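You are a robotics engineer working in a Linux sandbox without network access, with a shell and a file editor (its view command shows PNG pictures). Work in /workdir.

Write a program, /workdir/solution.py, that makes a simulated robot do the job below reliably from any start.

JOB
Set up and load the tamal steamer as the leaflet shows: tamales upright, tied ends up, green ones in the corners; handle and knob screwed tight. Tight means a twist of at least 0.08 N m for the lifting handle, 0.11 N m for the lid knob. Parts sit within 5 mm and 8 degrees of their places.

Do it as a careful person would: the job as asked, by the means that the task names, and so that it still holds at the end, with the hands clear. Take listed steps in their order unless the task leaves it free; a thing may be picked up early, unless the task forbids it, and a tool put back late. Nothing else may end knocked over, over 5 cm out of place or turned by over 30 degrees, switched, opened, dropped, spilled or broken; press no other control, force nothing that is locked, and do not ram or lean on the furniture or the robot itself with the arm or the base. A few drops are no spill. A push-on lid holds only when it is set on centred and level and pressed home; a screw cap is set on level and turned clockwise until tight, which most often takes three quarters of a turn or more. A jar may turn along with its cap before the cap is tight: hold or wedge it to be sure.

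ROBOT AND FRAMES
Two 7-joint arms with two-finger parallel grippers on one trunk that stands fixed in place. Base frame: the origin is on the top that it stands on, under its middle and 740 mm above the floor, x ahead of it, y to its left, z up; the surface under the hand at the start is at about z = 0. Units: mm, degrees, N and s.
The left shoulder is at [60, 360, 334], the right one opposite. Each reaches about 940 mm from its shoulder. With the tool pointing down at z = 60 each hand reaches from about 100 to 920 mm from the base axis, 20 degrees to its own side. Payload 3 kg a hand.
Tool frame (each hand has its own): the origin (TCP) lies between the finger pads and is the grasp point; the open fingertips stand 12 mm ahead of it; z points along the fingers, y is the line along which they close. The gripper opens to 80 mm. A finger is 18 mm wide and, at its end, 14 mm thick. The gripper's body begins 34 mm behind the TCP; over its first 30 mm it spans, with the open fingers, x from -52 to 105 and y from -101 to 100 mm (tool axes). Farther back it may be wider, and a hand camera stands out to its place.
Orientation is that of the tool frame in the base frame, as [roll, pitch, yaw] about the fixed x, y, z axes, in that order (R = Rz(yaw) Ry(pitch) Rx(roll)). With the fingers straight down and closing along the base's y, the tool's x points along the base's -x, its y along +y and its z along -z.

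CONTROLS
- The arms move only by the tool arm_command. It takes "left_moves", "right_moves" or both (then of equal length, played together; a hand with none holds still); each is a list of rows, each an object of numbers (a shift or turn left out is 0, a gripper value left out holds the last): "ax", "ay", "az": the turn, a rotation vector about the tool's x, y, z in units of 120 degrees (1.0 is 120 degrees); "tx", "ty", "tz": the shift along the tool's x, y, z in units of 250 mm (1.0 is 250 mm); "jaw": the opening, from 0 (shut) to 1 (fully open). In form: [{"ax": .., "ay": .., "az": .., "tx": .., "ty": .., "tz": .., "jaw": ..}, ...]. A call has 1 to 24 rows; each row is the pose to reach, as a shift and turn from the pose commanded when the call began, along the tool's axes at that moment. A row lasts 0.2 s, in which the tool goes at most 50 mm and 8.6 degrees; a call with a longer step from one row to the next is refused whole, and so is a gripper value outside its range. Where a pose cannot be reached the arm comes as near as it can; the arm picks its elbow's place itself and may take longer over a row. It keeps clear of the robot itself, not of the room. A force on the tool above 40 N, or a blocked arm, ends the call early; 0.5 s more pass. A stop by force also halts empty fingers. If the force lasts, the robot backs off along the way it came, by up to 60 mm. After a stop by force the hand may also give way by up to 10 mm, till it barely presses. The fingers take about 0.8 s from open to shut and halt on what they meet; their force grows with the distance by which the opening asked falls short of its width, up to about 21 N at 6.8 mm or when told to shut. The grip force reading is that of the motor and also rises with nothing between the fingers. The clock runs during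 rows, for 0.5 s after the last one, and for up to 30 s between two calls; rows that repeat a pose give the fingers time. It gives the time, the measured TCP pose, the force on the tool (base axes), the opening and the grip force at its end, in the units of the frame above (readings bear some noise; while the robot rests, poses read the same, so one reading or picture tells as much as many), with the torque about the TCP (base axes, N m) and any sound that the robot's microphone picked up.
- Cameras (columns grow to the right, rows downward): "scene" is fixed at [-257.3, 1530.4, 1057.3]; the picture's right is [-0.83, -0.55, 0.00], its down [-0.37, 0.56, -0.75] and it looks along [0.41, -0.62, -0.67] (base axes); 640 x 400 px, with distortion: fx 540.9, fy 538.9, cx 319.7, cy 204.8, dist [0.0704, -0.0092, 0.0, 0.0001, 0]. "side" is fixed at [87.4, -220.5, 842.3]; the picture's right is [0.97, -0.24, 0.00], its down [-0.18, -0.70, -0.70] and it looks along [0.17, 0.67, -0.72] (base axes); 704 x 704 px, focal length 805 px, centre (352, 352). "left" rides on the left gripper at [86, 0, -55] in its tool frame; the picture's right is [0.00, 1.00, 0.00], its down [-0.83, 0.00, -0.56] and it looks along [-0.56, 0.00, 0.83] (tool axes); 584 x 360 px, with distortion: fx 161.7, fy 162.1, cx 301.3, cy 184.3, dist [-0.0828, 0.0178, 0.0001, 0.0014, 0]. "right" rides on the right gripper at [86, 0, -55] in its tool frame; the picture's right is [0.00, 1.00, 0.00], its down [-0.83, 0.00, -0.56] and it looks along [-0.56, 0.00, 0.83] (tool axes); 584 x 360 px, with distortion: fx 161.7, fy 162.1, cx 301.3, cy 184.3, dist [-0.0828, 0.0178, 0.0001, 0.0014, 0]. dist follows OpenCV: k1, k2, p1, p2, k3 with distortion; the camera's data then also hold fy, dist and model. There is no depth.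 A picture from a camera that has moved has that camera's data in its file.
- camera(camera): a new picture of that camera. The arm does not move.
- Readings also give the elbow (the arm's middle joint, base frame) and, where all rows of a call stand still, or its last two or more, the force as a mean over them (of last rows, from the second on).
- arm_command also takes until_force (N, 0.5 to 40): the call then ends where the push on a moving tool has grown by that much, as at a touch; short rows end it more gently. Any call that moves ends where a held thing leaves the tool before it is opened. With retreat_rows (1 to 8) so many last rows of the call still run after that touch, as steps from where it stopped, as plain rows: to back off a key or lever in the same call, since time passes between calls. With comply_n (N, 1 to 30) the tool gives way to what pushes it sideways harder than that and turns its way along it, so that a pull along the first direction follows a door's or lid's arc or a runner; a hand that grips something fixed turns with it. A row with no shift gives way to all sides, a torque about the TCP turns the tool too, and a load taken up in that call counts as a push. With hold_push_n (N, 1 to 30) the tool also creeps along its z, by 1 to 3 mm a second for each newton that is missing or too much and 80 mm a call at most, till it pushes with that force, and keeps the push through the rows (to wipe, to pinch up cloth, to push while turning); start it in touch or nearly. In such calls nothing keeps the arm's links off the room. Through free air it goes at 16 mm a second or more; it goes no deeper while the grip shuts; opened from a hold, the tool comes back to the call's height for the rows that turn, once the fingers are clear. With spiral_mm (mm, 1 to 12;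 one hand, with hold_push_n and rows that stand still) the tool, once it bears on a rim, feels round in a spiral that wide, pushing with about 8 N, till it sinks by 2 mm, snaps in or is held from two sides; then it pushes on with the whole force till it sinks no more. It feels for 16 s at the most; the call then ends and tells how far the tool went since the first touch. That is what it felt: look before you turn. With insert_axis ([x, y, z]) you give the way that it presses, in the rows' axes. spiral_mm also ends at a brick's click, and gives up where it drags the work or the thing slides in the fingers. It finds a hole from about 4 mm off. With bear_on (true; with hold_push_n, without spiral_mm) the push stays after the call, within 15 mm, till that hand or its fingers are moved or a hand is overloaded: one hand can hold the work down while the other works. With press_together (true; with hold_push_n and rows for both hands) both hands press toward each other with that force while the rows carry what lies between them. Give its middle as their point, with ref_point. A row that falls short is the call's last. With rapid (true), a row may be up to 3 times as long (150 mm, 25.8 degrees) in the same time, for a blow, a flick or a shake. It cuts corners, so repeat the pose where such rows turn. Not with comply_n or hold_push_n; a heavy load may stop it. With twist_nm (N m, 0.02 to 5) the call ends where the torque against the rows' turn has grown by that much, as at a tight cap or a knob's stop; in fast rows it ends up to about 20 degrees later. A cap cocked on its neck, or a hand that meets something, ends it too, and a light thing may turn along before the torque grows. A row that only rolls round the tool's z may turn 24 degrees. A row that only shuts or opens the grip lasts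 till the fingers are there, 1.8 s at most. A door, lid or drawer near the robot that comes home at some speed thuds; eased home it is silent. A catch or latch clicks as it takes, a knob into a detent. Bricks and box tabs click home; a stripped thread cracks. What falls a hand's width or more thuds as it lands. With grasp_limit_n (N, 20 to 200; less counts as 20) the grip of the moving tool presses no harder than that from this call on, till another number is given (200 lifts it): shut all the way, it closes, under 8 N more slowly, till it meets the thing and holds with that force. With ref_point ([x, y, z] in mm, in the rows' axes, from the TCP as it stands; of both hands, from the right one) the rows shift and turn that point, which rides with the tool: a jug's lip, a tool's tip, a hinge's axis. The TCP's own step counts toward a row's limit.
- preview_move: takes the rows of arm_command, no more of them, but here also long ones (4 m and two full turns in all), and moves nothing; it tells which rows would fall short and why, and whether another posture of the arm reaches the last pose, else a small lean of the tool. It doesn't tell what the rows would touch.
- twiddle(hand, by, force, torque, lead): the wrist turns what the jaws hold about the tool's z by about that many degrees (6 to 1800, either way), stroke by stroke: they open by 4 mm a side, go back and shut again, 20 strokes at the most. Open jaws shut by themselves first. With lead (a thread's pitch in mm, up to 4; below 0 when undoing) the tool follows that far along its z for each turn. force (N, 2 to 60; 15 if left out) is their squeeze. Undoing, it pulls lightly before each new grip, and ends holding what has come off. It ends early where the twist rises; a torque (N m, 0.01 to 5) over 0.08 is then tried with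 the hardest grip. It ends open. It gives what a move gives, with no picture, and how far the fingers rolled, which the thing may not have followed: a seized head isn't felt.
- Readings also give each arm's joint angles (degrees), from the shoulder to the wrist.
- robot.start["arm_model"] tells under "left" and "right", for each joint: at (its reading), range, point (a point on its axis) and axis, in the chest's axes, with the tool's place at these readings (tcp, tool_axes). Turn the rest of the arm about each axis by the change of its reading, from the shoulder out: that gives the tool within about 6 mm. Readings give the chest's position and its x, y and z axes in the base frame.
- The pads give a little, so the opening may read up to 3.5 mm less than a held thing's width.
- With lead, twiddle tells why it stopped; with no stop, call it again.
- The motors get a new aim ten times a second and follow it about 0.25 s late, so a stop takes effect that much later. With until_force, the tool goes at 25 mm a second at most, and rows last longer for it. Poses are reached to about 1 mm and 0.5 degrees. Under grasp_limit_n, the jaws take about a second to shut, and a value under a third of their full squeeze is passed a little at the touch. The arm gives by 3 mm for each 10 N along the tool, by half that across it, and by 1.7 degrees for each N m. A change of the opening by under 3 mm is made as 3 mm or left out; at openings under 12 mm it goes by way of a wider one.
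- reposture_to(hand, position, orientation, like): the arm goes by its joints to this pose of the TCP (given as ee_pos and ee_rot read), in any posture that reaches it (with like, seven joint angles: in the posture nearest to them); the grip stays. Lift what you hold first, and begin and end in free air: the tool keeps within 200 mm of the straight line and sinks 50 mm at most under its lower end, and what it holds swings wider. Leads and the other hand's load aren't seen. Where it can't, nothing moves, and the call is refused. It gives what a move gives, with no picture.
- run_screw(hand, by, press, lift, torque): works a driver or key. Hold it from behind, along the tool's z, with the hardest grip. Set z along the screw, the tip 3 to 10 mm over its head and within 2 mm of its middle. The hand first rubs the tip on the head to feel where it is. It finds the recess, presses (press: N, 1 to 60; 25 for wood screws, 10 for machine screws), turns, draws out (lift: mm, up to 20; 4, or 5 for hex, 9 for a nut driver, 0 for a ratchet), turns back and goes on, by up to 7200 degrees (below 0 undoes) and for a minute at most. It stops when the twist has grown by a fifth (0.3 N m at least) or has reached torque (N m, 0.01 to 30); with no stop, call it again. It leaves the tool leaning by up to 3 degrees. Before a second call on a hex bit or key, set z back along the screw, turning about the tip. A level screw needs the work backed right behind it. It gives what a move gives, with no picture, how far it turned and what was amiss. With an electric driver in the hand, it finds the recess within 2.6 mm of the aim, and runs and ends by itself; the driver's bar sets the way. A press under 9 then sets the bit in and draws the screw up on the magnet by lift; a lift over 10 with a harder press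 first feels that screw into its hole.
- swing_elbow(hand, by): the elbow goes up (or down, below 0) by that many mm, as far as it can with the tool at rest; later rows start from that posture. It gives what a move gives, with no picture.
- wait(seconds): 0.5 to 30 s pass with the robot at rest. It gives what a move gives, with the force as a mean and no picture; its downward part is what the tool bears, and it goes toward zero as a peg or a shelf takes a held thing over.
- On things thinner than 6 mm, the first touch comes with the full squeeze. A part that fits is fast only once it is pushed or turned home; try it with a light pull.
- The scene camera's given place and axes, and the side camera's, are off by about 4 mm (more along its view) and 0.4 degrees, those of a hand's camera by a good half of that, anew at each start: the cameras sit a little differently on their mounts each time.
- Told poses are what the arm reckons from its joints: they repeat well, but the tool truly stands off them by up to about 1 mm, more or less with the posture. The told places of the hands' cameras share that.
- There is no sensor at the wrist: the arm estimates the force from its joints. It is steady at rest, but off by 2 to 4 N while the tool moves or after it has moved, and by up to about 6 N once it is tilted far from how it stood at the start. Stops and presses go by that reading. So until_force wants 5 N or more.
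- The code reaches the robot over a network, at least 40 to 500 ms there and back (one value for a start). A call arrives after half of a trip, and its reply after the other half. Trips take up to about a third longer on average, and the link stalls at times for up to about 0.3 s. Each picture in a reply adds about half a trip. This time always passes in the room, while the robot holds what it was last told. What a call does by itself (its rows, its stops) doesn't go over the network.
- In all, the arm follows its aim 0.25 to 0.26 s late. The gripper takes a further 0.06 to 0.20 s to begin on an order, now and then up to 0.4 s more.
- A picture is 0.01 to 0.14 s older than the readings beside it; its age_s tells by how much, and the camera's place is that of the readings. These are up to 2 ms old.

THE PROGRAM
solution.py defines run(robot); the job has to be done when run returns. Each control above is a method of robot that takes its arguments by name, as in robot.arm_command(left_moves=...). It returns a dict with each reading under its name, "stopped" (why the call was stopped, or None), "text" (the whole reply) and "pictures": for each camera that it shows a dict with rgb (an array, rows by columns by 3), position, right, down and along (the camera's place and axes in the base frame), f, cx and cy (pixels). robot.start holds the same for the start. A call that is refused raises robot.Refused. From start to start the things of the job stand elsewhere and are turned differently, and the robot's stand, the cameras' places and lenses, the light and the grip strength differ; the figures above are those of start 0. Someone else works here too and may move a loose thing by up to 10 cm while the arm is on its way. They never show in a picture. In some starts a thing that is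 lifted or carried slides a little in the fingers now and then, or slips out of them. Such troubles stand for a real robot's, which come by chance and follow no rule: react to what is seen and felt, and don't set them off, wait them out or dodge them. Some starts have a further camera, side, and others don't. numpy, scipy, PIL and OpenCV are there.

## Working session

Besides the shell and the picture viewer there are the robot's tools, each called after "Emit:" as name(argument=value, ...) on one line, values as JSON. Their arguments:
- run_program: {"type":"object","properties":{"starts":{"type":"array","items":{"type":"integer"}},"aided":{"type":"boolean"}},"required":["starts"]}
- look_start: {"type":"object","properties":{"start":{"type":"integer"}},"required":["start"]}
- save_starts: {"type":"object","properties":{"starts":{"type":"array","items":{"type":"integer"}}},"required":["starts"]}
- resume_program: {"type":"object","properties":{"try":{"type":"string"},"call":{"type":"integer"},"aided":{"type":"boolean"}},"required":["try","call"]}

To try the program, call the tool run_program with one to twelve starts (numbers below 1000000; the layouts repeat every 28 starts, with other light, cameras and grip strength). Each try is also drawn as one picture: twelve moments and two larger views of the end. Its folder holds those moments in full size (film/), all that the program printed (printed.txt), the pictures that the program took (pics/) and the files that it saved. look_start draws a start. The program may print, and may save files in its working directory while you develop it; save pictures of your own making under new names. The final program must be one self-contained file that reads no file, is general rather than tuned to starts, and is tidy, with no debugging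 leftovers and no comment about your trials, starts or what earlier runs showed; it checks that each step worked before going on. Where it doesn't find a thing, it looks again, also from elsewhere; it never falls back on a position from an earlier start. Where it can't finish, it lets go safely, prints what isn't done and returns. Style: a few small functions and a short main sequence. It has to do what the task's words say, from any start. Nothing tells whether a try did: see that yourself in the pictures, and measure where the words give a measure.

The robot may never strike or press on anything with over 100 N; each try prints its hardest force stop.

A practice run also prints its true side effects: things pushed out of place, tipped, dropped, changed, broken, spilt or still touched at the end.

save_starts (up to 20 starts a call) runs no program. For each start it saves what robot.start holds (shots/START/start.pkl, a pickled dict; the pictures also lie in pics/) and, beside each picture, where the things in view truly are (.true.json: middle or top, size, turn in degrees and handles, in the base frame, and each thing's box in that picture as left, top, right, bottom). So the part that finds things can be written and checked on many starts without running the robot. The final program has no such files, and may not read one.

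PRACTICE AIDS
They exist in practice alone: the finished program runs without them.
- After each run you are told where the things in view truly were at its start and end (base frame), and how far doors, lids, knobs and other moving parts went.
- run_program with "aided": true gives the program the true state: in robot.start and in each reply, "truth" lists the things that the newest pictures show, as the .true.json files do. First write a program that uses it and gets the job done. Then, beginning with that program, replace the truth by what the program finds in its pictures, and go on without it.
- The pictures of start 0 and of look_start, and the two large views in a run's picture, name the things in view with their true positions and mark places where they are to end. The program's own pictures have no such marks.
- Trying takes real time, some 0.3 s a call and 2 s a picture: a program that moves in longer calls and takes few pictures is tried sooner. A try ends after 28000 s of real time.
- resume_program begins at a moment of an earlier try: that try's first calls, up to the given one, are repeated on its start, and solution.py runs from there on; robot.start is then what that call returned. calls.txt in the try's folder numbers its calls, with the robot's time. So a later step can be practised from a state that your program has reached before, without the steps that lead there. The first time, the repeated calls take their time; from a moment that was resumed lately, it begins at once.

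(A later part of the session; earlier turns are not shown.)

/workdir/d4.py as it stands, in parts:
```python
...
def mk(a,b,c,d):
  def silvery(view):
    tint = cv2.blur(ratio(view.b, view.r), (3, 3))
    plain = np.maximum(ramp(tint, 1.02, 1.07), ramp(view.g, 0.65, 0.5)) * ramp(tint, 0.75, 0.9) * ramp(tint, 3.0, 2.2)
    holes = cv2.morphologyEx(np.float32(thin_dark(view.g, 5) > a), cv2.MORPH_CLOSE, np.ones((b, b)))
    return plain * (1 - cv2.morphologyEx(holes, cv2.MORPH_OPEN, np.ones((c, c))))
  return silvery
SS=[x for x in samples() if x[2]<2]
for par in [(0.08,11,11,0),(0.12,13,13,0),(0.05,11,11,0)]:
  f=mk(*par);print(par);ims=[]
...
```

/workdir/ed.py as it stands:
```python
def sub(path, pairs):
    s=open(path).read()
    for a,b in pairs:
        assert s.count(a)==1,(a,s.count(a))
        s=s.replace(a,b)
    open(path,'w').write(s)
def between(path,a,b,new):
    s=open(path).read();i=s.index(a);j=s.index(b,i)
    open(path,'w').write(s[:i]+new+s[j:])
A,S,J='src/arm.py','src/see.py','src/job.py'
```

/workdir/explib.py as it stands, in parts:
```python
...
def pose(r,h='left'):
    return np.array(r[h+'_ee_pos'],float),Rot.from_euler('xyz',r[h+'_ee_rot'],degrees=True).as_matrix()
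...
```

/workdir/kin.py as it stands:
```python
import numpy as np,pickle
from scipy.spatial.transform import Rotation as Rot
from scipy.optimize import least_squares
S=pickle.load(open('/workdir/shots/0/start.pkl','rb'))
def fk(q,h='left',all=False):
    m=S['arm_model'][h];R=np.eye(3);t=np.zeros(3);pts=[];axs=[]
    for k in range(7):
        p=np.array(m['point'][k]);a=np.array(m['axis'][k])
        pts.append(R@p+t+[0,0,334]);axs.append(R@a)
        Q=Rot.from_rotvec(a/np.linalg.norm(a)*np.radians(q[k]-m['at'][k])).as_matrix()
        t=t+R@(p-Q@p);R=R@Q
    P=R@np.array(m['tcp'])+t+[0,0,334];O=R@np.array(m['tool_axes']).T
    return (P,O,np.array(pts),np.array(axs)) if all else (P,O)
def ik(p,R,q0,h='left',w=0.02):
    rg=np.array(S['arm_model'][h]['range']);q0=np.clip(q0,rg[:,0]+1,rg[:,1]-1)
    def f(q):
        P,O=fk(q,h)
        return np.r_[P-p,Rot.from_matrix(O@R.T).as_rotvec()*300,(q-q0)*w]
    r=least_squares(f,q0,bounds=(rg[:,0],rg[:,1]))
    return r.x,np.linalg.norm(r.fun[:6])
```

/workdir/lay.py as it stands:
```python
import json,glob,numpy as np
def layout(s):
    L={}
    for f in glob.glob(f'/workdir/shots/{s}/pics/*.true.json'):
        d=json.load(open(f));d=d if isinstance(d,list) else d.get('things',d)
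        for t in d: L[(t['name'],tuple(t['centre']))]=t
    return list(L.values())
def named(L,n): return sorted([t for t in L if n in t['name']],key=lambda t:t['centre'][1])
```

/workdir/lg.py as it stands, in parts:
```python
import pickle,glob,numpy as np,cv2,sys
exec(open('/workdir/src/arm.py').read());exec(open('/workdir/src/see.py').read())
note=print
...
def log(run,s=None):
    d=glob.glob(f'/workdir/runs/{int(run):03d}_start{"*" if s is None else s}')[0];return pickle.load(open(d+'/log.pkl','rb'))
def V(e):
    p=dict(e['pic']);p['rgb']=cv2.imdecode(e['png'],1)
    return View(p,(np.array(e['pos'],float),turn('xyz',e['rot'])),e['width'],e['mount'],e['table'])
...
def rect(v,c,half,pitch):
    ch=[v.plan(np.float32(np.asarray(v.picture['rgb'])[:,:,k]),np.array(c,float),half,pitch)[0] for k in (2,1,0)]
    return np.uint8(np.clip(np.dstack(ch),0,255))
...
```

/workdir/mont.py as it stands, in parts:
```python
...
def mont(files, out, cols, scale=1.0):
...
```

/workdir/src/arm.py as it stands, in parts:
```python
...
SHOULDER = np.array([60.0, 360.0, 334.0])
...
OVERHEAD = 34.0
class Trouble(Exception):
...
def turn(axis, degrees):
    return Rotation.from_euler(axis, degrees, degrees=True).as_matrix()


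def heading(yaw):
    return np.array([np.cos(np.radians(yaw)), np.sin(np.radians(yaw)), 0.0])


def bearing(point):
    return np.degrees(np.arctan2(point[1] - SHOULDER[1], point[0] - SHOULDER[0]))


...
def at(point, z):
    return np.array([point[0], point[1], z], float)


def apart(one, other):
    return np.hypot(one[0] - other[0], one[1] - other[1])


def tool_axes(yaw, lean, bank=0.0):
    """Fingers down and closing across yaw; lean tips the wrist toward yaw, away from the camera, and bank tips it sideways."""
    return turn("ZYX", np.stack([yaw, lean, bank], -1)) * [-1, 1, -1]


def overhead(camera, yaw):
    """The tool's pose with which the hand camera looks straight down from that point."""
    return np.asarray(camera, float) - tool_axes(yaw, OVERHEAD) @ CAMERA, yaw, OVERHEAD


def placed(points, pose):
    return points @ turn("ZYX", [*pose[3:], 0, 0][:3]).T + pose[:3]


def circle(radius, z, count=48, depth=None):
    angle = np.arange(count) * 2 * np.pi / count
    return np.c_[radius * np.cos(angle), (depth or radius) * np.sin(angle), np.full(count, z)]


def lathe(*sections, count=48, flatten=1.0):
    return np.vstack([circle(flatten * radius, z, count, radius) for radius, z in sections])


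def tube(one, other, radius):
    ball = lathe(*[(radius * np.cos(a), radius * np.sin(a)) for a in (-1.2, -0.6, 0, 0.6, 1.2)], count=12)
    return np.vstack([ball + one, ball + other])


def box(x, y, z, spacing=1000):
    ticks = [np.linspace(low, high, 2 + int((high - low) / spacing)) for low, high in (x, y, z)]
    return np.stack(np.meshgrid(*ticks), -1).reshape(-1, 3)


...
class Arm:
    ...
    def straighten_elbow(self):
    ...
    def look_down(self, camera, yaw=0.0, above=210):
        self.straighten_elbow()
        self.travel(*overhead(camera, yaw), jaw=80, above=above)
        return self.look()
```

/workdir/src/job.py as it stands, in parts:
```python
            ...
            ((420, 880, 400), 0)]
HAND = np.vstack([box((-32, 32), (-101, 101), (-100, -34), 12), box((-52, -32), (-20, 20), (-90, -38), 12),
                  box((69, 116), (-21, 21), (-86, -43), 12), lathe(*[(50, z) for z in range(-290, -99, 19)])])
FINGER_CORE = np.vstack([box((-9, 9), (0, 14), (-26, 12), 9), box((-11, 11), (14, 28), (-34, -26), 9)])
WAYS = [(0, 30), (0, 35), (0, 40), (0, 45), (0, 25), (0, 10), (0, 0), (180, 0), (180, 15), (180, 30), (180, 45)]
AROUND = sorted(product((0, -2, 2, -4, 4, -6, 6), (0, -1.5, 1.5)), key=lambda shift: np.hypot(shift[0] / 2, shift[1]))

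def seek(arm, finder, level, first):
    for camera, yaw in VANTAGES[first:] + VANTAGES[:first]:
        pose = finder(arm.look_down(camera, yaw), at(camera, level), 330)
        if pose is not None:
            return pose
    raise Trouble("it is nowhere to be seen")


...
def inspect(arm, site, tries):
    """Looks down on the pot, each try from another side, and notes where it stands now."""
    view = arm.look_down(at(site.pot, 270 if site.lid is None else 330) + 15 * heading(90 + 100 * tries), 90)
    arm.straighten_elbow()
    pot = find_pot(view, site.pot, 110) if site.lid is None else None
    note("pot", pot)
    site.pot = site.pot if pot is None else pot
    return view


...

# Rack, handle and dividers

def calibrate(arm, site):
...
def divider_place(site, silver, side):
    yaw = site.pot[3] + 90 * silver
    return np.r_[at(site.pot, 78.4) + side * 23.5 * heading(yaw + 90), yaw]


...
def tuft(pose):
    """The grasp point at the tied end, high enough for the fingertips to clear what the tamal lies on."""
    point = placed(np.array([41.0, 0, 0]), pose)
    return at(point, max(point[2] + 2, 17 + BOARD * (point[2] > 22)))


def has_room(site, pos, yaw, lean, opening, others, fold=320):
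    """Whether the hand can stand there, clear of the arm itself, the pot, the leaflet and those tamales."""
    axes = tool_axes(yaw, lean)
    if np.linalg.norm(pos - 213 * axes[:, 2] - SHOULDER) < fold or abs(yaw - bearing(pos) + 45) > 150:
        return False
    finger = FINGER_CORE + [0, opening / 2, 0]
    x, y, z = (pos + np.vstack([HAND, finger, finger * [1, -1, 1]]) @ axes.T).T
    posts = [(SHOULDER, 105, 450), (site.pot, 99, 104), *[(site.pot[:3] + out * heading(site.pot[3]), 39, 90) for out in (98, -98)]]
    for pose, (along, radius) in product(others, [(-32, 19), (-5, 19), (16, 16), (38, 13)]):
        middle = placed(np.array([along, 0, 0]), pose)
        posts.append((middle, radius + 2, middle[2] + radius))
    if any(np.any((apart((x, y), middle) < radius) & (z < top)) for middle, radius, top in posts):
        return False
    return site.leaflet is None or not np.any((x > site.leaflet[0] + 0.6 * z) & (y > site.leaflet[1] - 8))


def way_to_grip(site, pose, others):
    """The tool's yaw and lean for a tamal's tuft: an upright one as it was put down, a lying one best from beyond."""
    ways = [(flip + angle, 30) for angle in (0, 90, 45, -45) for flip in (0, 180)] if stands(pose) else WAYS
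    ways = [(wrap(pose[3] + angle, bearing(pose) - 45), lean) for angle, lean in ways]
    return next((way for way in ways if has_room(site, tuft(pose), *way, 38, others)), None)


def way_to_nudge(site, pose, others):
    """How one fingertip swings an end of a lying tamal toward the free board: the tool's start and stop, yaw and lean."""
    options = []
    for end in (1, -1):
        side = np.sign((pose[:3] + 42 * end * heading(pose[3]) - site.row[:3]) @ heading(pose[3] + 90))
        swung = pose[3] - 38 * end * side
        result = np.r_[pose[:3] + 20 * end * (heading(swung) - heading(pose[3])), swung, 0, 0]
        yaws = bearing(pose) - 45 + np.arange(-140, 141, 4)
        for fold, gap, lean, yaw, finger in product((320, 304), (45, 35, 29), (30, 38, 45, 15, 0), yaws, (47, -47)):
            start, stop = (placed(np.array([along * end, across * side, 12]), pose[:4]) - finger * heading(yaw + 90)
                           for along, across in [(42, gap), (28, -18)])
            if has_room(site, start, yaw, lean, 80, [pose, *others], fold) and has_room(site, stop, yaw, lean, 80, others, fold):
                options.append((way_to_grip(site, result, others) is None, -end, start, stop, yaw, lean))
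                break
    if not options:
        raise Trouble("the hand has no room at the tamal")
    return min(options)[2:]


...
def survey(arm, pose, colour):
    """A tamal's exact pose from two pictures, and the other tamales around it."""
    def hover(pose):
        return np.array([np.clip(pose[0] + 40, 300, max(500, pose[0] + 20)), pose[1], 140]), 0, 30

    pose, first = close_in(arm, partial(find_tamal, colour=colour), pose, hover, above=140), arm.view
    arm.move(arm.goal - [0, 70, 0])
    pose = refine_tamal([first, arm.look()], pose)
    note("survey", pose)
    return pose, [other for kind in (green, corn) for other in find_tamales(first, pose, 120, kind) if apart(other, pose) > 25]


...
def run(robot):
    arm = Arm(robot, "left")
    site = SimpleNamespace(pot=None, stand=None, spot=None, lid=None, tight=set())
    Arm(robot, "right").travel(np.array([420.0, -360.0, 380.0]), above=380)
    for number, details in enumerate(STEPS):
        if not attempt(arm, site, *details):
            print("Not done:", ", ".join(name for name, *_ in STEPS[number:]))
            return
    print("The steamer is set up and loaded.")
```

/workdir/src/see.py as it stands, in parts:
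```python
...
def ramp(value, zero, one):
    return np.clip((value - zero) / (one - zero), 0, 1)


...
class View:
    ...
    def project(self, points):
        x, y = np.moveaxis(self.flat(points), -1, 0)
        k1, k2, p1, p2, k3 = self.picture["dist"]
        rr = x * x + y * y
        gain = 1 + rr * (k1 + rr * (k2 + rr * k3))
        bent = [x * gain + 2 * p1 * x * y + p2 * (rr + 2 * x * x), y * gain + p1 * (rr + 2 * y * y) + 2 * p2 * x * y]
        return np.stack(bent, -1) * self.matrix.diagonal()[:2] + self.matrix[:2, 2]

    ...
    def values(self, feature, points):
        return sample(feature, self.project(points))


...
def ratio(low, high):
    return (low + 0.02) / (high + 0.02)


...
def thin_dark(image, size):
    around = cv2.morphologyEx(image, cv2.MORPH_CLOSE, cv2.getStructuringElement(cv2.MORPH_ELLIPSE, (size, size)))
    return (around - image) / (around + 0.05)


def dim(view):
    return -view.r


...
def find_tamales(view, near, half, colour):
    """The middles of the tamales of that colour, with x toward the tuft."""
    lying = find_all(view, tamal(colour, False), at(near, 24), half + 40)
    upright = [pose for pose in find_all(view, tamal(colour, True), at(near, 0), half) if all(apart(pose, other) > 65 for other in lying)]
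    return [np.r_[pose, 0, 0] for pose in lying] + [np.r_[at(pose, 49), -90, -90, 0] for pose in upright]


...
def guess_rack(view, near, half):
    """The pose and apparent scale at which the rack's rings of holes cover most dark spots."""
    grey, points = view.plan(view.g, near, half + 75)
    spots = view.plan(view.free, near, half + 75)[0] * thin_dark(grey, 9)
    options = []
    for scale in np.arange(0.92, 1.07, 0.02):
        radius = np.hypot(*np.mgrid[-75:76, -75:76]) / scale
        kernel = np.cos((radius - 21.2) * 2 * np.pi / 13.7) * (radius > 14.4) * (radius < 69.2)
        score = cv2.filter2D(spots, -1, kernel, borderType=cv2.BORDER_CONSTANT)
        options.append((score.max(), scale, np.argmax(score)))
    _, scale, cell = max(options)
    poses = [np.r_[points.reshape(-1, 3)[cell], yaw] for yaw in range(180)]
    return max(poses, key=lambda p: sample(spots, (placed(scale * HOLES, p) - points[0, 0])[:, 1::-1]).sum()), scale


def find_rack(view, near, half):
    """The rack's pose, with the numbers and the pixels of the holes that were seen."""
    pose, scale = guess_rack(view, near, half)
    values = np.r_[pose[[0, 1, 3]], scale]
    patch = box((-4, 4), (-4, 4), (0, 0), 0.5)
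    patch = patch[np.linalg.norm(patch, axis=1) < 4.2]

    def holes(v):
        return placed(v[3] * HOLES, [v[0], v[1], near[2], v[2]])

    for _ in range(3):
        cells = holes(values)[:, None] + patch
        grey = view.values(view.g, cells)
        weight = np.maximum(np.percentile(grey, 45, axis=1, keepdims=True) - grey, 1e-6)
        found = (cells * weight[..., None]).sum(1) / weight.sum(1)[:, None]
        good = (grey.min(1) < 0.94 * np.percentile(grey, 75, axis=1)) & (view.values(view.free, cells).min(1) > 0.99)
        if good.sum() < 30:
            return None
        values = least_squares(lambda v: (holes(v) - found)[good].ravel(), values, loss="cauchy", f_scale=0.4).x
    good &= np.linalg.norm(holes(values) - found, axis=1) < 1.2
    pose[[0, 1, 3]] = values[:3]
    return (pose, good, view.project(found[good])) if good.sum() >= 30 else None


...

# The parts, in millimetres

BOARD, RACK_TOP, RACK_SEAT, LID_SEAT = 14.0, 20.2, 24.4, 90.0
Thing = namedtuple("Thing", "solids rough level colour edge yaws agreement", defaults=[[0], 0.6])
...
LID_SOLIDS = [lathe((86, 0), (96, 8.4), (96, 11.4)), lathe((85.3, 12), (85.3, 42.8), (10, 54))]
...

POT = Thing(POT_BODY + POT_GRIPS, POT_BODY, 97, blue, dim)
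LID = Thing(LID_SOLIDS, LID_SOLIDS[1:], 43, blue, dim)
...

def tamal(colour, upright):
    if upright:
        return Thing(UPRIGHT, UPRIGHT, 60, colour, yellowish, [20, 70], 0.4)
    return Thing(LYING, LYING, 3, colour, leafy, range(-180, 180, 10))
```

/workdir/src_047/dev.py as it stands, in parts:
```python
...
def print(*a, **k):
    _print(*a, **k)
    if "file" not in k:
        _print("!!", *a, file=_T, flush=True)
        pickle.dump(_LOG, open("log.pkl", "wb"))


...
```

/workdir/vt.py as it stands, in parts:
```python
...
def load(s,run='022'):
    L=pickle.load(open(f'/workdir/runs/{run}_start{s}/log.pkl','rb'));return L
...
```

```bash
cd /workdir && cat > p2.py <<'E'
from ed import *
sub(S,[("return (pose, good, view.project(found[good])) if good.sum() >= 30 else None",
        "return (pose, good, view.project(found[good])) if good.sum() >= (50 if half > 150 else 30) else None"),
('''def dim(view):''','''def silvery(view):
    tint = cv2.blur(ratio(view.b, view.r), (3, 3))
    steel = np.maximum(ramp(tint, 1.02, 1.07), ramp(view.g, 0.65, 0.5)) * ramp(tint, 0.75, 0.9) * ramp(tint, 3.0, 2.2)
    holes = cv2.morphologyEx(np.float32(thin_dark(view.g, 5) > 0.12), cv2.MORPH_CLOSE, np.ones((13, 13)))
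    return steel * (1 - cv2.morphologyEx(holes, cv2.MORPH_OPEN, np.ones((13, 13))))


def dim(view):'''),
('''# The parts, in millimetres
''','''def behind_pot(view, points, pot):
    share = (98 - points[..., 2:]) / (view.place[2] - points[..., 2:])
    inside = [np.linalg.norm((p - pot[:3])[..., :2], axis=-1) < 93 for p in (points, points + share * (view.place - points))]
    return (share[..., 0] > 0) & (inside[0] != inside[1])


def match(views, layers, probes, poses, margin, pot):
    """How well a thing in each of these poses has its colour just inside its edges, and another just outside."""
    axes = turn("ZYX", poses[:, 3:]).transpose(0, 2, 1)
    points, out = probes[:, :3] @ axes + poses[:, None, :3], margin * probes[:, 3:] @ axes
    total, count = 0, 1
    for view, layer in zip(views, layers):
        inner, outer = view.values(layer, points - out), view.values(layer, points + out)
        seen = view.values(view.free, points) * ~behind_pot(view, points, pot)
        contrast = np.tanh(3 * np.linalg.norm((inner - outer)[..., :3], axis=2))
        total, count = total + seen * inner[..., 3] * (1 - outer[..., 3] + contrast), count + seen
    return (total / count).mean(1) / 2 + 0.02 * np.minimum(points[..., 2].min(1), 0)


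def find_stray(views, stray, near, pot, possible):
    """The pose of a thing that may lie anyhow, and its match: many guesses are improved by ever smaller random steps."""
    layers = [np.dstack([np.log(np.dstack([view.r, view.g, view.b]) + 0.1), stray.colour(view)]) for view in views]
    random = np.random.default_rng()
    poses = np.r_[at(near, 55), 0, 0, 0] + random.uniform(-1, 1, (1, 20000, 6)) * [150, 150, 55, 180, 50, 90]
    for margin, keep in zip(np.geomspace(12, 1.2, 30), np.geomspace(600, 8, 30).astype(int)):
        scores = np.array([match(views, layers, stray.probes, some, margin, pot) * possible(some) for some in poses])
        order = np.argsort(-scores.max(0))[:keep]
        best = poses[scores.argmax(0)[order], order]
        poses = best + random.normal(size=(8, *best.shape)) * margin * np.linspace(0, 1.2, 8)[:, None, None]
    return best[0], scores.max()


def find_slots(views, pose):
    """A divider that lies flat, by its two slots: its pose with y toward their open ends."""
    def darkness(pose):
        lines = [placed(box((x - 5, x + 5), (4, 24), (0, 0), 4.9).reshape(-1, 4, 3)[:, [0, 3]], pose) for x in (-23.5, 23.5)]
        return lines
    return darkness


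# The parts, in millimetres
'''),
('''def tamal(colour, upright):''','''Stray = namedtuple("Stray", "colour body probes grips")


def divider(silver):
    """Probes are points on the edges with the way out; grips are a point, the axis to close along, the width and the slack."""
    half = 84.5 if silver else 76
    stations = np.linspace(-half + 10, half - 10, 9)
    probes = [[x, 27 * side, 0, 0, side, 0] for x in stations for side in (1, -1)]
    probes += [[half * side, y, 0, side, 0, 0] for y in (-18, -6, 6, 18) for side in (1, -1)]
    grips = [([x, 0, 0], 1, 54, 16) for x in stations] + [([x, y, 0], 2, 3, 40) for x in stations[::2] for y in (-17, 17)]
    return Stray(silvery if silver else red, box((-half, half), (-27, 27), (0, 0), 6), np.array(probes, float), grips)


def tamal(colour, upright):'''),
])
between(S,"def find_slots","# The parts, in",'''def find_slots(views, pose):
    """A divider that lies flat, by its two slots: its pose with y toward their open ends."""
    def contrast(pose):
        lines = [np.array([[[slot + x, y, 0] for y in range(4, 24, 2)] for x in (-5, 0, 5)]) for slot in (-23.5, 23.5)]
        return sum(abs([1, -2, 1] @ view.values(view.g, placed(line, pose)).mean(1)) for view in views for line in lines)

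    yaws, shifts = (pose[3], pose[3] + 180), np.arange(-6, 6.1, 0.25)
    return max((np.r_[at(pose, 1.4) + shift * heading(yaw), yaw] for yaw in yaws for shift in shifts), key=contrast)


''')
sub(J,[
('''HAND = np.vstack([box((-32, 32), (-101, 101), (-100, -34), 12), box((-52, -32), (-20, 20), (-90, -38), 12),
                  box((69, 116), (-21, 21), (-86, -43), 12), lathe(*[(50, z) for z in range(-290, -99, 19)])])
FINGER_CORE = np.vstack([box((-9, 9), (0, 14), (-26, 12), 9), box((-11, 11), (14, 28), (-34, -26), 9)])
''',''),
('''def seek(arm''','''def relief(site, others=()):
    """The heights of what is known to stand on the table, a little widened, on a grid of millimetres."""
    things = [(ARM_BASE, at(SHOULDER, 0)), (POT_ROOM, site.pot), (LEAFLET, site.leaflet), (STAND, site.stand), (LID_SOLIDS, site.lid),
              (SOCKET, site.socket), *[([divider(silver).body], pose) for (silver, _), pose in site.dividers.items()], *others]
    solids = [placed(solid, np.r_[pose, 0]) for model, pose in things if pose is not None for solid in model]
    heights = np.zeros((1800, 1800), np.float32)
    for solid in sorted(solids, key=lambda solid: solid[:, 2].max()):
        cv2.fillConvexPoly(heights, cv2.convexHull(np.int32(solid[:, :2].round()) + 500), float(solid[:, 2].max()))
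    return cv2.dilate(heights, np.ones((7, 7)))


def clear_of(heights, points):
    x, y = np.clip(np.int32(points[:, :2]) + 500, 0, 1799).T
    return np.all(points[:, 2] > heights[y, x])


def has_room(heights, pos, attitude, opening, fold=320):
    """Whether the hand can stand there, clear of the arm itself and of what is on the table."""
    axes, finger = tool_axes(*attitude), FINGER_CORE + [0, opening / 2, 0]
    if np.linalg.norm(pos - 213 * axes[:, 2] - SHOULDER) < fold or abs(attitude[0] - bearing(pos) + 45) > 150:
        return False
    return all(clear_of(heights, pos + part @ axes.T) for part in (finger, finger * [1, -1, 1], HAND))


def seek(arm'''),
("""    arm.straighten_elbow()
    pot = find""","""    pot = find"""),
])
between(J,"def has_room(site","def way_to_grip","")
sub(J,[
("def way_to_grip(site, pose, others):","def way_to_grip(heights, pose):"),
("has_room(site, tuft(pose), *way, 38, others)","has_room(heights, tuft(pose), way, 38)"),
("def way_to_nudge(site, pose, others):","def way_to_nudge(site, pose, others):"),
("""    options = []
    for end in (1, -1):""","""    options, before, after = [], relief(site, [(TAMAL_ROOM, pose), *others]), relief(site, others)
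    for end in (1, -1):"""),
("has_room(site, start, yaw, lean, 80, [pose, *others], fold) and has_room(site, stop, yaw, lean, 80, others, fold)","has_room(before, start, (yaw, lean), 80, fold) and has_room(after, stop, (yaw, lean), 80, fold)"),
("way_to_grip(site, result, others)","way_to_grip(after, result)"),
("way_to_grip(site, pose, others)","way_to_grip(relief(site, others), pose)"),
("""    return pose, [other for kind in (green, corn) for other in find_tamales(first, pose, 120, kind) if apart(other, pose) > 25]""",
"""    others = [other for kind in (green, corn) for other in find_tamales(first, pose, 120, kind)]
    return pose, [(TAMAL_ROOM, other) for other in others if apart(other, pose) > 25]"""),
("site = SimpleNamespace(pot=None, stand=None, spot=None, lid=None, tight=set())","site = SimpleNamespace(pot=None, leaflet=None, socket=None, stand=None, spot=None, lid=None, dividers={}, tight=set())"),
])
sub(A,[('''    return turn("ZYX", np.stack([yaw, lean, bank], -1)) * [-1, 1, -1]''','''    return turn("ZYX", np.stack([yaw, lean, bank], -1)) * [-1, 1, -1]'''),
('''[*pose[3:], 0, 0][:3]''','''[*pose[3:], 0, 0, 0][:3]''')])
sub(J,[("placed(solid, np.r_[pose, 0]) for","placed(solid, pose) for")])
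sub(S,[('''POT = Thing(''','''HAND = np.vstack([box((-32, 32), (-101, 101), (-100, -34), 8.5), box((-52, -32), (-20, 20), (-90, -38), 8.5),
                  box((69, 116), (-21, 21), (-86, -43), 8.5), lathe(*[(50, z) for z in range(-290, -99, 19)])])
FINGER_CORE = np.vstack([box((-9, 9), (0, 14), (-26, 9), 8), box((-11, 11), (14, 28), (-34, -26), 8)])
ARM_BASE = [circle(102, 450)]
POT_ROOM = [tube(one, other, 2.5) for one, other in zip(circle(93.5, 101), np.roll(circle(93.5, 101), 1, 0))]
POT_ROOM += [circle(92, RACK_SEAT), circle(12, 120), box((95, 132), (-31, 31), (0, 90)), box((-132, -95), (-31, 31), (0, 90))]
LEAFLET = [box((0.6 * z + 3, 300), (-5, 600), (z, z + 10)) for z in range(0, 450, 10)]
STAND = [box((-56, 56), (-102, 34), (0, 6)), box((-56, -40), (-102, 34), (0, 22)), box((40, 56), (-102, 34), (0, 22))]
SOCKET = [box((-17, 17), (-17, 17), (0, 24))]
TAMAL_ROOM = [tube([x, 0, 0], [x, 0, 0], radius) for x, radius in [(-32, 19), (-5, 19), (16, 16), (38, 13)]]

POT = Thing(''')])
E
python3 p2.py && cat c4.py && cat exp/e5.py | sed -n 10,22p; grep -h -A4 -i "reach" runs/00[5-9]*/*.txt 2>/dev/null | head -12
```

```text
from lg import *
from lay import *
import time
from kin import ik
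for s in range(28):
    L=layout(s);p=named(L,'pot')[0];pot=np.r_[p['centre'][:2],0,p['yaw']+90]
    site=SimpleNamespace(pot=pot,leaflet=np.array([pot[0]+196,230,0]))
    T=[np.r_[t['centre'],t['yaw']+90,0,0] for t in named(L,'banana')+named(L,'corn')]
    choose_spot(site,T[:4]);o=[]
    for k,t in enumerate(T):
        w=way_to_grip(site,t,T[k+1:])
        if w is None:
            t0=time.time()
            try: a,b,y,l=way_to_nudge(site,t,T[k+1:]);o.append(('N',(a-tuft(t)).round().tolist(),(b-a).round().tolist(),int(y),l,[(q.round().astype(int).tolist(),int(e)) for p in (a,b) for q,e in [ik(p,tool_axes(y,l),np.array([-bearing(p),0,0,150,0,60,y-bearing(p)]))]]))
            except Trouble: o.append('FAIL')
        else: o.append(w[1])
    print(s,[x for x in o if x!=30])
    def J(v, **k): return robot.arm_command(left_moves=[{'jaw': v / 80}], **k)
    def goto(t):
        pose = np.array([*t['centre'][:2], 14, t['yaw'] + 90])
        yaw, lean = way_to_grip(pose)
        arm.travel(tuft(pose) + 22 * UP, yaw, lean, jaw=38, above=120)
        arm.lower(tuft(pose))
    goto(C[0])
    f = open('out.txt', 'w')
    print(robot.preview_move(left_moves=[{'tz': 0}])['text'][:300], file=f)
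    for ask in (21.2, 20.6, 20.0, 19.2):
        o = []
        for k in range(30):
            rd(J(36))
```

```bash
cd /workdir && python3 - <<'E'
from ed import *
sub('c4.py',[("leaflet=np.array([pot[0]+196,230,0]))","leaflet=np.array([pot[0]+196,230,0]),stand=None,lid=None,socket=None,dividers={})"),
("w=way_to_grip(site,t,T[k+1:])","O=[(TAMAL_ROOM,x) for x in T[k+1:]];w=way_to_grip(relief(site,O),t)"),("way_to_nudge(site,t,T[k+1:])","way_to_nudge(site,t,O)"),
("o.append(('N',(a-tuft(t)).round().tolist(),(b-a).round().tolist(),int(y),l,[(q.round().astype(int).tolist(),int(e)) for p in (a,b) for q,e in [ik(p,tool_axes(y,l),np.array([-bearing(p),0,0,150,0,60,y-bearing(p)]))]]))",
"o.append(('N',int(y),l,round(time.time()-t0,1)))")])
E
sed -e 's#/workdir/src/#/workdir/src_047/#g' lg.py > lg47.py; sed -e 's/from lg import/from lg47 import/; s/way_to_grip(relief(site,O),t)/way_to_grip(site,t,T[k+1:])/; s/O=\[(TAMAL_ROOM,x) for x in T\[k+1:\]\]/O=T[k+1:]/' c4.py > c4o.py; paste -d'|' <(python3 c4.py) <(python3 c4o.py) | cut -c1-200; grep -l "preview" runs/*/calls.txt | head -2
```

```text
0 [('N', -22, 30, 0.2)]|0 [('N', -22, 30, 0.0)]
1 [('N', -87, 30, 0.2)]|1 [('N', -87, 30, 0.2)]
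2 [('N', -71, 38, 0.3)]|2 [('N', -71, 38, 0.3)]
3 [('N', -92, 30, 0.1)]|3 [('N', -92, 30, 0.1)]
4 [('N', -90, 30, 0.3)]|4 [('N', -90, 30, 0.3)]
5 [('N', -81, 30, 0.3)]|5 [('N', -81, 30, 0.3)]
6 []|6 []
7 [('N', -66, 38, 0.3)]|7 [('N', -70, 45, 0.3)]
8 [('N', -109, 30, 0.0), ('N', -19, 30, 0.2)]|8 [('N', -109, 30, 0.0), ('N', -19, 30, 0.0)]
9 [('N', -27, 38, 0.1)]|9 [('N', -27, 38, 0.0)]
10 [('N', -114, 30, 0.0), ('N', -7, 38, 0.2)]|10 [('N', -114, 30, 0.0), ('N', -7, 38, 0.2)]
11 []|11 []
12 [('N', -97, 30, 0.2)]|12 [('N', -97, 30, 0.2)]
13 [('N', -74, 38, 0.3)]|13 [('N', -74, 38, 0.3)]
14 [('N', -80, 30, 0.3)]|14 [('N', -80, 30, 0.3)]
15 [('N', -23, 38, 0.3)]|15 [('N', -39, 45, 0.3)]
16 [('N', -111, 30, 0.0), ('N', 45, 30, 0.2)]|16 [('N', -111, 30, 0.0), ('N', -18, 38, 0.2)]
17 [('N', -93, 30, 0.3)]|17 [('N', -93, 30, 0.3)]
18 [('N', -74, 30, 0.3)]|18 [('N', -74, 30, 0.3)]
19 [('N', -83, 30, 0.3)]|19 [('N', -83, 30, 0.3)]
20 [('N', -67, 30, 0.1)]|20 [('N', -67, 30, 0.1)]
21 [10, 10, 25, ('N', -85, 30, 0.3)]|21 [10, 25, ('N', -85, 30, 0.3)]
22 [('N', -75, 38, 0.3)]|22 [('N', -75, 38, 0.3)]
23 [10, ('N', -95, 30, 0.3)]|23 [25, ('N', -95, 30, 0.4)]
24 [('N', -88, 30, 0.3)]|24 [('N', -88, 30, 0.3)]
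25 []|25 []
26 [('N', -71, 30, 0.2)]|26 [('N', -71, 30, 0.1)]
27 [40, ('N', -81, 45, 0.5)]|27 [35, ('N', -85, 45, 0.6)]
runs/033_start7/calls.txt
```

```bash
cd /workdir && python3 - <<'E'
from ed import *
sub(S,[("box((0.6 * z + 3, 300), (-5, 600), (z, z + 10)) for z in range(0, 450, 10)","box((0.6 * z + 6, 300), (-4, 600), (z, z + 5)) for z in range(0, 450, 5)"),
("[(-32, 19), (-5, 19), (16, 16), (38, 13)]]","[(-32, 18), (-5, 18), (16, 15), (38, 12)]]"),
("circle(93.5, 101), np.roll(circle(93.5, 101), 1, 0)","circle(93, 101), np.roll(circle(93, 101), 1, 0)"),
("box((95, 132), (-31, 31), (0, 90)), box((-132, -95), (-31, 31), (0, 90))","box((95, 124), (-31, 31), (0, 90)), box((-124, -95), (-31, 31), (0, 90))")])
E
paste -d'|' <(python3 c4.py) <(python3 c4o.py) | sed 's/, 0\.[0-9])/)/g' | awk -F'|' '$1!=$2'; grep preview runs/033_start7/calls.txt | head -3; ls runs/033_start7; head -c 600 runs/033_start7/out.txt
cat > d5.py <<'E'
from lg import *
import time,os
def samples():
    for s in [0,2,4,6,9,13,15,17,19,22]:
        L=log(49,s);ks=[k for k,e in enumerate(L) if e['tag'].startswith('drop')][::6]
        for k in ks:
            n=int(L[k]['tag'].split()[1]);e=L[k];site=SimpleNamespace(**e['site']);site.socket=np.array([195.,780,0]);site.dividers={}
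            for j in range(4):
                key=(j<2,(-1,1)[j%2])
                if j>n: site.dividers[key]=np.r_[placed(np.array([0,(-85,-51,-17,17)[j],33.]),site.stand),site.stand[3],0,90]
                if j<n: p=divider_place(site,*key);site.dividers[key]=np.r_[at(p,51.4),p[3],0,90]
            yield s,k,n,[V(e) for e in L[k:k+6]],e,site
def vacant(site, poses):
    taken = [(np.linalg.norm(poses[:, :3] - pose[:3], axis=1) < 25) & (abs(np.cos(np.radians(poses[:, 5]))) < 0.35) for pose in site.dividers.values()]
    return ~np.any([*taken, (poses[:, 0] > site.leaflet[0] - 15 + 0.6 * poses[:, 2]) & (poses[:, 1] > site.leaflet[1])], 0)
if __name__=='__main__':
  out=[]
  for s,k,n,views,e,site in samples():
    for rep in range(2):
        t0=time.time()
        pose,sc=find_stray(views,divider(n<2),(site.pot[:2]+site.stand[:2])/2,site.pot,partial(vacant,site))
        T=min([t for t in e['truth'] if ('silver' if n<2 else 'red') in t['name']],key=lambda t:np.linalg.norm(pose[:3]-t['centre']))
        print(s,k,n,pose.round(0),round(sc,2),'err',(pose[:3]-T['centre']).round(0),'tilt',round(np.degrees(np.arccos(abs(turn('ZYX',pose[3:])[2,1])))),T['tilt'],end=' | ' if rep==0 else f' {time.time()-t0:.1f}s\n')
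    out.append((s,k,n,site,pose,sc))
  pickle.dump(out,open('strays.pkl','wb'))
E
python3 d5.py
```

```text
7 [('N', -66, 38)]|7 [('N', -70, 45)]
16 [('N', -111, 30), ('N', 45, 30)]|16 [('N', -111, 30), ('N', -18, 38)]
23 [('N', -95, 30)]|23 [25, ('N', -95, 30)]
8 16.2 s preview_move
calls.txt
film
film.png
log.pkl
out.txt
pics
printed.txt
solution.py
trace.txt
every row is in reach
21.2 21.8/5(1.8) 21.6/4(1.1) 21.6/4(1.1) 21.6/4(1.1) 21.6/4(1.2) 21.8/4(1.1) 21.8/4(1.3) 21.8/5(1.1) 21.8/4(1.5) 21.8/4(1.1) 21.8/4(1.1) 21.8/5(1.2) 21.8/4(1.1) 21.6/4(1.3) 21.8/5(1.2) 21.8/4(1.1) 21.8/4(1.3) 21.8/4(1.3) 21.8/4(1.1) 21.8/4(1.3) 21.8/5(1.1) 21.8/4(1.1) 21.8/5(1.1) 21.8/5(1.3) 21.8/5(1.2) 21.8/4(1.1) 21.8/4(1.1) 21.8/5(1.1) 21.8/5(1.1) 21.8/4(1.3)
20.6 21.8/18(1.6) 21.8/13(1.3) 21.8/13(1.1) 21.8/13(1.4) 21.8/13(1.3) 21.8/13(1.3) 21.8/14(1.4) 21.8/13(1.3) 21.8/14(1.2) 21.8/13(1.1) 21.8/14(1.1) 21.8/13(1.8) 21.8/9(1.8) 21.8/9(1.8) 21.8/9(1.7) 21.8/9(1.7) 21.80 22 2 [384. 711.  25.  11.  -0.  -2.] 0.54 err [-0.  0.  1.] tilt 88 90 | 0 22 2 [384. 710.  25. 191.   0.  -0.] 0.55 err [-0. -1.  1.] tilt 90 90 2.4s
0 29 3 [338. 746.  27.  -2.  -4.  -0.] 0.47 err [ 0. -0.  2.] tilt 90 90 | 0 29 3 [338. 746.  24.  -2.  -2.   8.] 0.45 err [ 0. -0. -1.] tilt 82 90 2.3s
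2 22 2 [387. 659.  17. -55.   3.  24.] 0.48 err [0. 1. 0.] tilt 66 116 | 2 22 2 [388. 659.  18. -54.   5.  27.] 0.49 err [1. 1. 1.] tilt 63 116 2.5s
2 29 3 [388. 659.  16. 125.  -3. -27.] 0.49 err [ 1.  1. -1.] tilt 63 116 | 2 29 3 [388. 659.  16. -54.   4.  27.] 0.48 err [ 1.  1. -1.] tilt 63 116 2.5s
4 18 0 [320. 567.  67. -12. -27.  10.] 0.36 err [ 0.  0. -1.] tilt 81 101 | 4 18 0 [ 320.  567.   66. -192.   27.  -12.] 0.35 err [ 0.  0. -2.] tilt 79 101 2.4s
4 37 2 [287. 564.  58.  20. -16. -24.] 0.42 err [2. 1. 2.] tilt 67 65 | 4 37 2 [ 287.  564.   57. -160.   17.   25.] 0.42 err [2. 1. 1.] tilt 66 65 2.5s
6 20 1 [298. 692.  24.  25.  -1.   1.] 0.36 err [ 3. -0. -0.] tilt 89 90 | 6 20 1 [ 297.  692.   25. -155.    2.   -5.] 0.34 err [ 2. -0.  1.] tilt 85 90 2.5s
6 29 3 [348. 643.  99.  -0.   1.  -3.] 0.55 err [ 2. -1. -1.] tilt 87 90 | 6 29 3 [ 348.  643.  100. -180.   -0.    4.] 0.54 err [ 2. -1. -0.] tilt 86 90 2.6s
9 47 1 [481. 524.  82.  97. -66. -20.] 0.21 err [ 89. -52.  31.] tilt 82 0 | 9 47 1 [485. 533.  86. 106. -68. -46.] 0.2 err [ 93. -43.  35.] tilt 74 0 2.8s
9 54 2 [ 357.  627.   99. -180.    1.    2.] 0.53 err [ 1.  0. -1.] tilt 88 90 | 9 54 2 [357. 627.  99.   0.  -0.  -4.] 0.52 err [ 1. -0. -1.] tilt 86 90 2.8s
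13 22 2 [302. 596.  82. 176.  -2. -94.] 0.32 err [-1.  2.  4.] tilt 5 0 | 13 22 2 [ 303.  596.   82. -184.   -3.  -92.] 0.31 err [0. 2. 4.] tilt 3 0 2.8s
13 29 3 [323. 698.  23. -30.   0.   2.] 0.53 err [ 1. -1. -1.] tilt 88 90 | 13 29 3 [323. 698.  23. 150.   1.  -1.] 0.54 err [ 1. -1. -1.] tilt 89 90 2.4s
15 27 2 [399. 662.  11.  -3.   0.  26.] 0.43 err [-1.  2. -2.] tilt 64 63 | 15 27 2 [399. 663.  13.  -3.  -1.  25.] 0.39 err [-1.  3.  0.] tilt 65 63 2.7s
15 34 3 [371. 665.  19. 170.  -0. -27.] 0.41 err [0. 2. 2.] tilt 63 116 | 15 34 3 [371. 665.  19. -10.   0.  28.] 0.41 err [0. 2. 2.] tilt 62 116 2.7s
17 22 1 [ 316.  555.   64. -126.   35.    7.] 0.23 err [ 2.  7. -1.] tilt 85 81 | 17 22 1 [316. 552.  64.  57. -32.  -7.] 0.26 err [ 2.  4. -1.] tilt 84 81 2.6s
17 29 2 [ 378.  652.    6. -185.    0.   -1.] 0.58 err [1. 1. 1.] tilt 89 96 | 17 29 2 [377. 651.   5.  -5.   1.   9.] 0.62 err [0. 0. 0.] tilt 81 96 2.5s
19 20 1 [315. 703.   3.  -2.  -1.  -1.] 0.38 err [-0. -1.  1.] tilt 89 90 | 19 20 1 [ 315.  704.   10. -181.    5.   -0.] 0.28 err [0. 0. 8.] tilt 90 90 2.6s
19 29 3 [340. 766.  23. 180.  -2.  -4.] 0.56 err [ 1. -1. -1.] tilt 86 90 | 19 29 3 [340. 766.  24.  -0.  -0.   2.] 0.6 err [ 1. -1. -0.] tilt 88 90 2.5s
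22 18 0 [296. 668.  17.  12.  -1.  31.] 0.44 err [-1. -1.  1.] tilt 59 58 | 22 18 0 [ 296.  668.   18. -167.    1.  -30.] 0.43 err [-1. -1.  2.] tilt 60 58 2.6s
22 27 2 [300. 652.  42.  -6.   1. -61.] 0.39 err [-2. -1.  2.] tilt 29 27 | 22 27 2 [301. 652.  39.  -7.   6. -61.] 0.36 err [-1. -1. -1.] tilt 30 27 2.7s
```

```bash
cd /workdir && cat > p3.py <<'E'
from ed import *
sub(S,[("zip(np.geomspace(12, 1.2, 30), np.geomspace(600, 8, 30).astype(int))","zip(np.geomspace(12, 1.3, 40), np.geomspace(600, 20, 40).astype(int))"),
("poses = best + random.normal(size=(8, *best.shape)) * margin * np.linspace(0, 1.2, 8)[:, None, None]",
 "poses = best + random.normal(size=(8, keep, 6)) * [1, 1, 1, 1, 1, 2.5] * np.linspace(0, margin, 8)[:, None, None]")])
sub(J,[('''# Rack, handle and dividers
''','''# Things that fell

def vacant(site, poses):
    """Which of these poses lie neither on the leaflet nor where a divider is known to stand."""
    upright = abs(np.cos(np.radians(poses[:, 5]))) < 0.35
    taken = [upright & (np.linalg.norm(poses[:, :3] - pose[:3], axis=1) < 25) for pose in site.dividers.values()]
    return ~np.any([*taken, (poses[:, 0] > site.leaflet[0] - 15 + 0.6 * poses[:, 2]) & (poses[:, 1] > site.leaflet[1])], 0)


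def locate(arm, site, stray, places):
    """Looks from all round at one place after another. Gives the pose of the thing and the pictures."""
    heights = relief(site)
    for near in places:
        cameras = [at(near, 280) + 100 * heading(angle) for angle in range(0, 360, 60)] + [at(near, 250)]
        cameras = [np.maximum(camera, [240, -300, 0]) for camera in cameras]
        views = [arm.look_down(camera, above=180) for camera in cameras if has_room(heights, overhead(camera, 0)[0], (0, OVERHEAD), 80)]
        pose, score = find_stray(views, stray, near, site.pot, partial(vacant, site)) if views else (None, 0)
        note("stray", pose, score, len(views))
        if score > 0.24:
            return pose, views
    raise Trouble("it is nowhere to be seen")


def ways_to_pick(heights, stray, pose):
    """Poses and openings in which the fingers close about squarely on a thing that lies anyhow, the plainest first."""
    attitudes = np.array(list(product(bearing(pose) + np.arange(-189, 100, 6), (-20, -10, 0, 15, 30, 45), range(-45, 46, 9))))
    axes, body, options = tool_axes(*attitudes.T), placed(stray.body, pose), []
    for point, across, width, slack in stray.grips:
        way = turn("ZYX", pose[3:])[:, across] @ axes
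        askew = np.degrees(np.arccos(np.minimum(abs(way[:, 1]), 1)))
        costs = 60 * askew / slack + slack + abs(attitudes[:, 1:]).sum(1) / 2 + abs(point[0]) / 3
        for k, depth, room in product(np.flatnonzero(askew < slack), (0, 7), (22, 12)):
            pos = placed(np.array(point), pose) - (depth - width / 2 * abs(way[k, 2])) * axes[k, :, 2]
            options.append((costs[k] + 2 * depth - room, k, pos, width + room))
    for _, k, pos, opening in sorted(options, key=lambda option: option[0]):
        x, y, z = abs(((body - pos) @ axes[k] - [0, 0, 14]).clip(None, [500, 500, 0])).T
        touched = (x < 12) & (y > opening / 2 - 2) & (z > 0) | (x < 120) & (y < 105) & (z > 40)
        if not touched.any() and all(has_room(heights, pos - back * axes[k, :, 2], attitudes[k], opening) for back in (0, 20, 45)):
            yield pos, attitudes[k], opening


# Rack, handle and dividers
''')])
E
python3 p3.py && python3 d5.py | sed 's/tilt//g' | cut -c1-150 | awk '{print}' | sed 's/\[[^]]*\] 0\./0./g' && cat > d6.py <<'E'
from lg import *
import time
from kin import ik
for s,k,n,site,pose,sc in pickle.load(open('strays.pkl','rb')):
    t0=time.time();w=next(ways_to_pick(relief(site),divider(n<2),pose),None)
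    print(s,k,n,pose.round(0),'pot',site.pot[:2].round(),end=' ')
    if w is None: print('NONE',round(time.time()-t0,1));continue
    p,a,o=w;q,e=ik(p,tool_axes(*a),np.array([-bearing(p),0,0,150,0,60,a[0]-bearing(p)]))
    print(((p-pose[:3])@turn('ZYX',pose[3:])).round(),a.round(),o,int(e),round(time.time()-t0,1))
E
python3 d6.py
```

```text
0 22 2 0.56 err [-1. -1.  1.]  89 90 | 0 22 2 0.56 err [-0. -1.  1.]  89 90 3.8s
0 29 3 0.51 err [ 0.  1. -0.]  88 90 | 0 29 3 0.51 err [1. 1. 1.]  88 90 3.4s
2 22 2 0.52 err [ 1.  1. -0.]  64 116 | 2 22 2 0.52 err [ 1.  1. -0.]  64 116 3.7s
2 29 3 0.52 err [ 1.  1. -1.]  64 116 | 2 29 3 0.51 err [ 1.  1. -1.]  65 116 3.7s
4 18 0 0.39 err [-0.  0. -2.]  80 101 | 4 18 0 0.39 err [-0.  0. -1.]  80 101 3.6s
4 37 2 0.44 err [2. 1. 1.]  65 65 | 4 37 2 0.44 err [2. 1. 2.]  68 65 3.5s
6 20 1 0.38 err [ 2. -0.  1.]  86 90 | 6 20 1 0.37 err [ 3.  0. -0.]  90 90 3.5s
6 29 3 0.57 err [ 2. -1. -1.]  88 90 | 6 29 3 0.56 err [ 2. -0. -0.]  87 90 3.4s
9 47 1 0.22 err [ 1.  1. -0.]  37 35 | 9 47 1 0.23 err [ 2.  1. -1.]  36 3
9 54 2 0.55 err [ 0.  0. -2.]  87 90 | 9 54 2 0.55 err [ 1.  0. -1.]  87 90 3.5s
13 22 2 0.33 err [ 1. -0.  2.]  5 0 | 13 22 2 0.33 err [-2.  2.  5.]  4 0 3.4s
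13 29 3 0.57 err [ 1. -2. -1.]  90 90 | 13 29 3 0.56 err [ 1. -2. -1.]  88 90 3.5s
15 27 2 0.47 err [-1.  2. -1.]  61 63 | 15 27 2 0.47 err [-1.  2. -1.]  64 63 3.2s
15 34 3 0.44 err [ 0.  3. -1.]  67 116 | 15 34 3 0.44 err [0. 3. 0.]  66 116 3.3
17 22 1 0.27 err [ 1.  3. -2.]  86 81 | 17 22 1 0.27 err [ 1.  3. -2.]  82 81 3.7s
17 29 2 0.68 err [ 0.  1. -0.]  83 96 | 17 29 2 0.68 err [0. 1. 0.]  84 96 3.5s
19 20 1 0.43 err [ 1. -1.  0.]  88 90 | 19 20 1 0.41 err [-0. -0.  1.]  85 90 3.5s
19 29 3 0.62 err [ 1. -0. -0.]  88 90 | 19 29 3 0.62 err [ 1. -0.  0.]  88 90 3.5s
22 18 0 0.45 err [-1. -1.  2.]  58 58 | 22 18 0 0.45 err [-1. -1.  1.]  58 58 3.
22 27 2 0.44 err [ 0. -1.  1.]  29 27 | 22 27 2 0.44 err [ 0. -0.  0.]  31 27 3.
0 22 2 [384. 710.  25.  11.   0.   1.] pot [358. 552.] [66. -0. -0.] [ 8. 15.  0.] 76 0 0.1
0 29 3 [ 339.  747.   26. -181.    2.    2.] pot [358. 552.] [-0. -0.  3.] [-3.  0. -9.] 76 0 0.1
2 22 2 [388. 659.  17. -55.   4.  26.] pot [304. 569.] NONE 1.2
2 29 3 [388. 659.  16. -54.   4.  25.] pot [304. 569.] NONE 1.1
4 18 0 [320. 567.  67. 168.  28. -11.] pot [298. 534.] [-74.   0.  -0.] [-18.   0.   9.] 76 0 0.4
4 37 2 [287. 564.  58.  20. -16. -23.] pot [296. 536.] NONE 1.0
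6 20 1 [298. 692.  24.  25.  -2.   0.] pot [355. 587.] NONE 0.3
6 29 3 [348. 644. 100.   0.  -1. 177.] pot [355. 586.] [-33.  -0.   1.] [-0.  0.  0.] 76 0 0.1
9 47 1 [ 337.  681.   35. -155.    9.   55.] pot [368. 575.] [-74.  17.  -0.] [58. 15. 27.] 25 0 0.8
9 54 2 [ 357.  627.   99. -180.    1. -177.] pot [368. 575.] [50.  0.  1.] [-3.  0.  0.] 76 0 0.1
13 22 2 [301. 596.  83. 176.  -3.  86.] pot [299. 570.] [-33.  17.  -0.] [-7.  0.  0.] 25 0 0.5
13 29 3 [323. 697.  23. 150.  -1.  -2.] pot [299. 570.] [68.  0.  4.] [145.  30.  -9.] 76 0 0.3
15 27 2 [399. 662.  12.  -3.   0.  26.] pot [351. 547.] [65. 22.  4.] [  9.   0. -27.] 25 0 0.7
15 34 3 [ 371.  666.   17. -189.   -1.  -24.] pot [351. 547.] NONE 0.8
17 22 1 [315. 551.  63.  58. -32.  -9.] pot [339. 531.] NONE 1.2
17 29 2 [377. 652.   5.  -5.   1.   6.] pot [339. 531.] NONE 0.3
19 20 1 [315. 704.   3. 179.   1.   5.] pot [298. 583.] NONE 0.3
19 29 3 [340. 767.  24.   0.   1.   2.] pot [298. 583.] [32. -0. -1.] [ 4. 30.  0.] 76 0 0.1
22 18 0 [296. 668.  17.  12.   0.  32.] pot [285. 547.] NONE 1.0
22 27 2 [302. 653.  40.  -6.   5. -59.] pot [285. 547.] [-65.  17.  -0.] [125.  45. -18.] 25 0 1.2
```

```bash
cd /workdir && cat > d7.py <<'E'
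from d5 import *
P={(s,k):p for s,k,n,site,p,sc in pickle.load(open('strays.pkl','rb'))}
ims=[]
for s,k,n,views,e,site in samples():
    if (s,k) in [(2,22),(4,37),(6,20),(15,34),(17,22),(17,29),(19,20),(22,18),(15,27)]:
        p=P[s,k];v=views[0 if apart(p,site.pot)>90 else 4]
        im=rect(v,at(p,p[2]),130,0.8)[::-1,::-1].copy();cv2.putText(im,f'{s} {k}',(5,20),0,.6,(0,255,0),2);ims.append(im)
mont(ims,'v/a.png',5)
E
python3 d7.py
```

```text
(no output)
```

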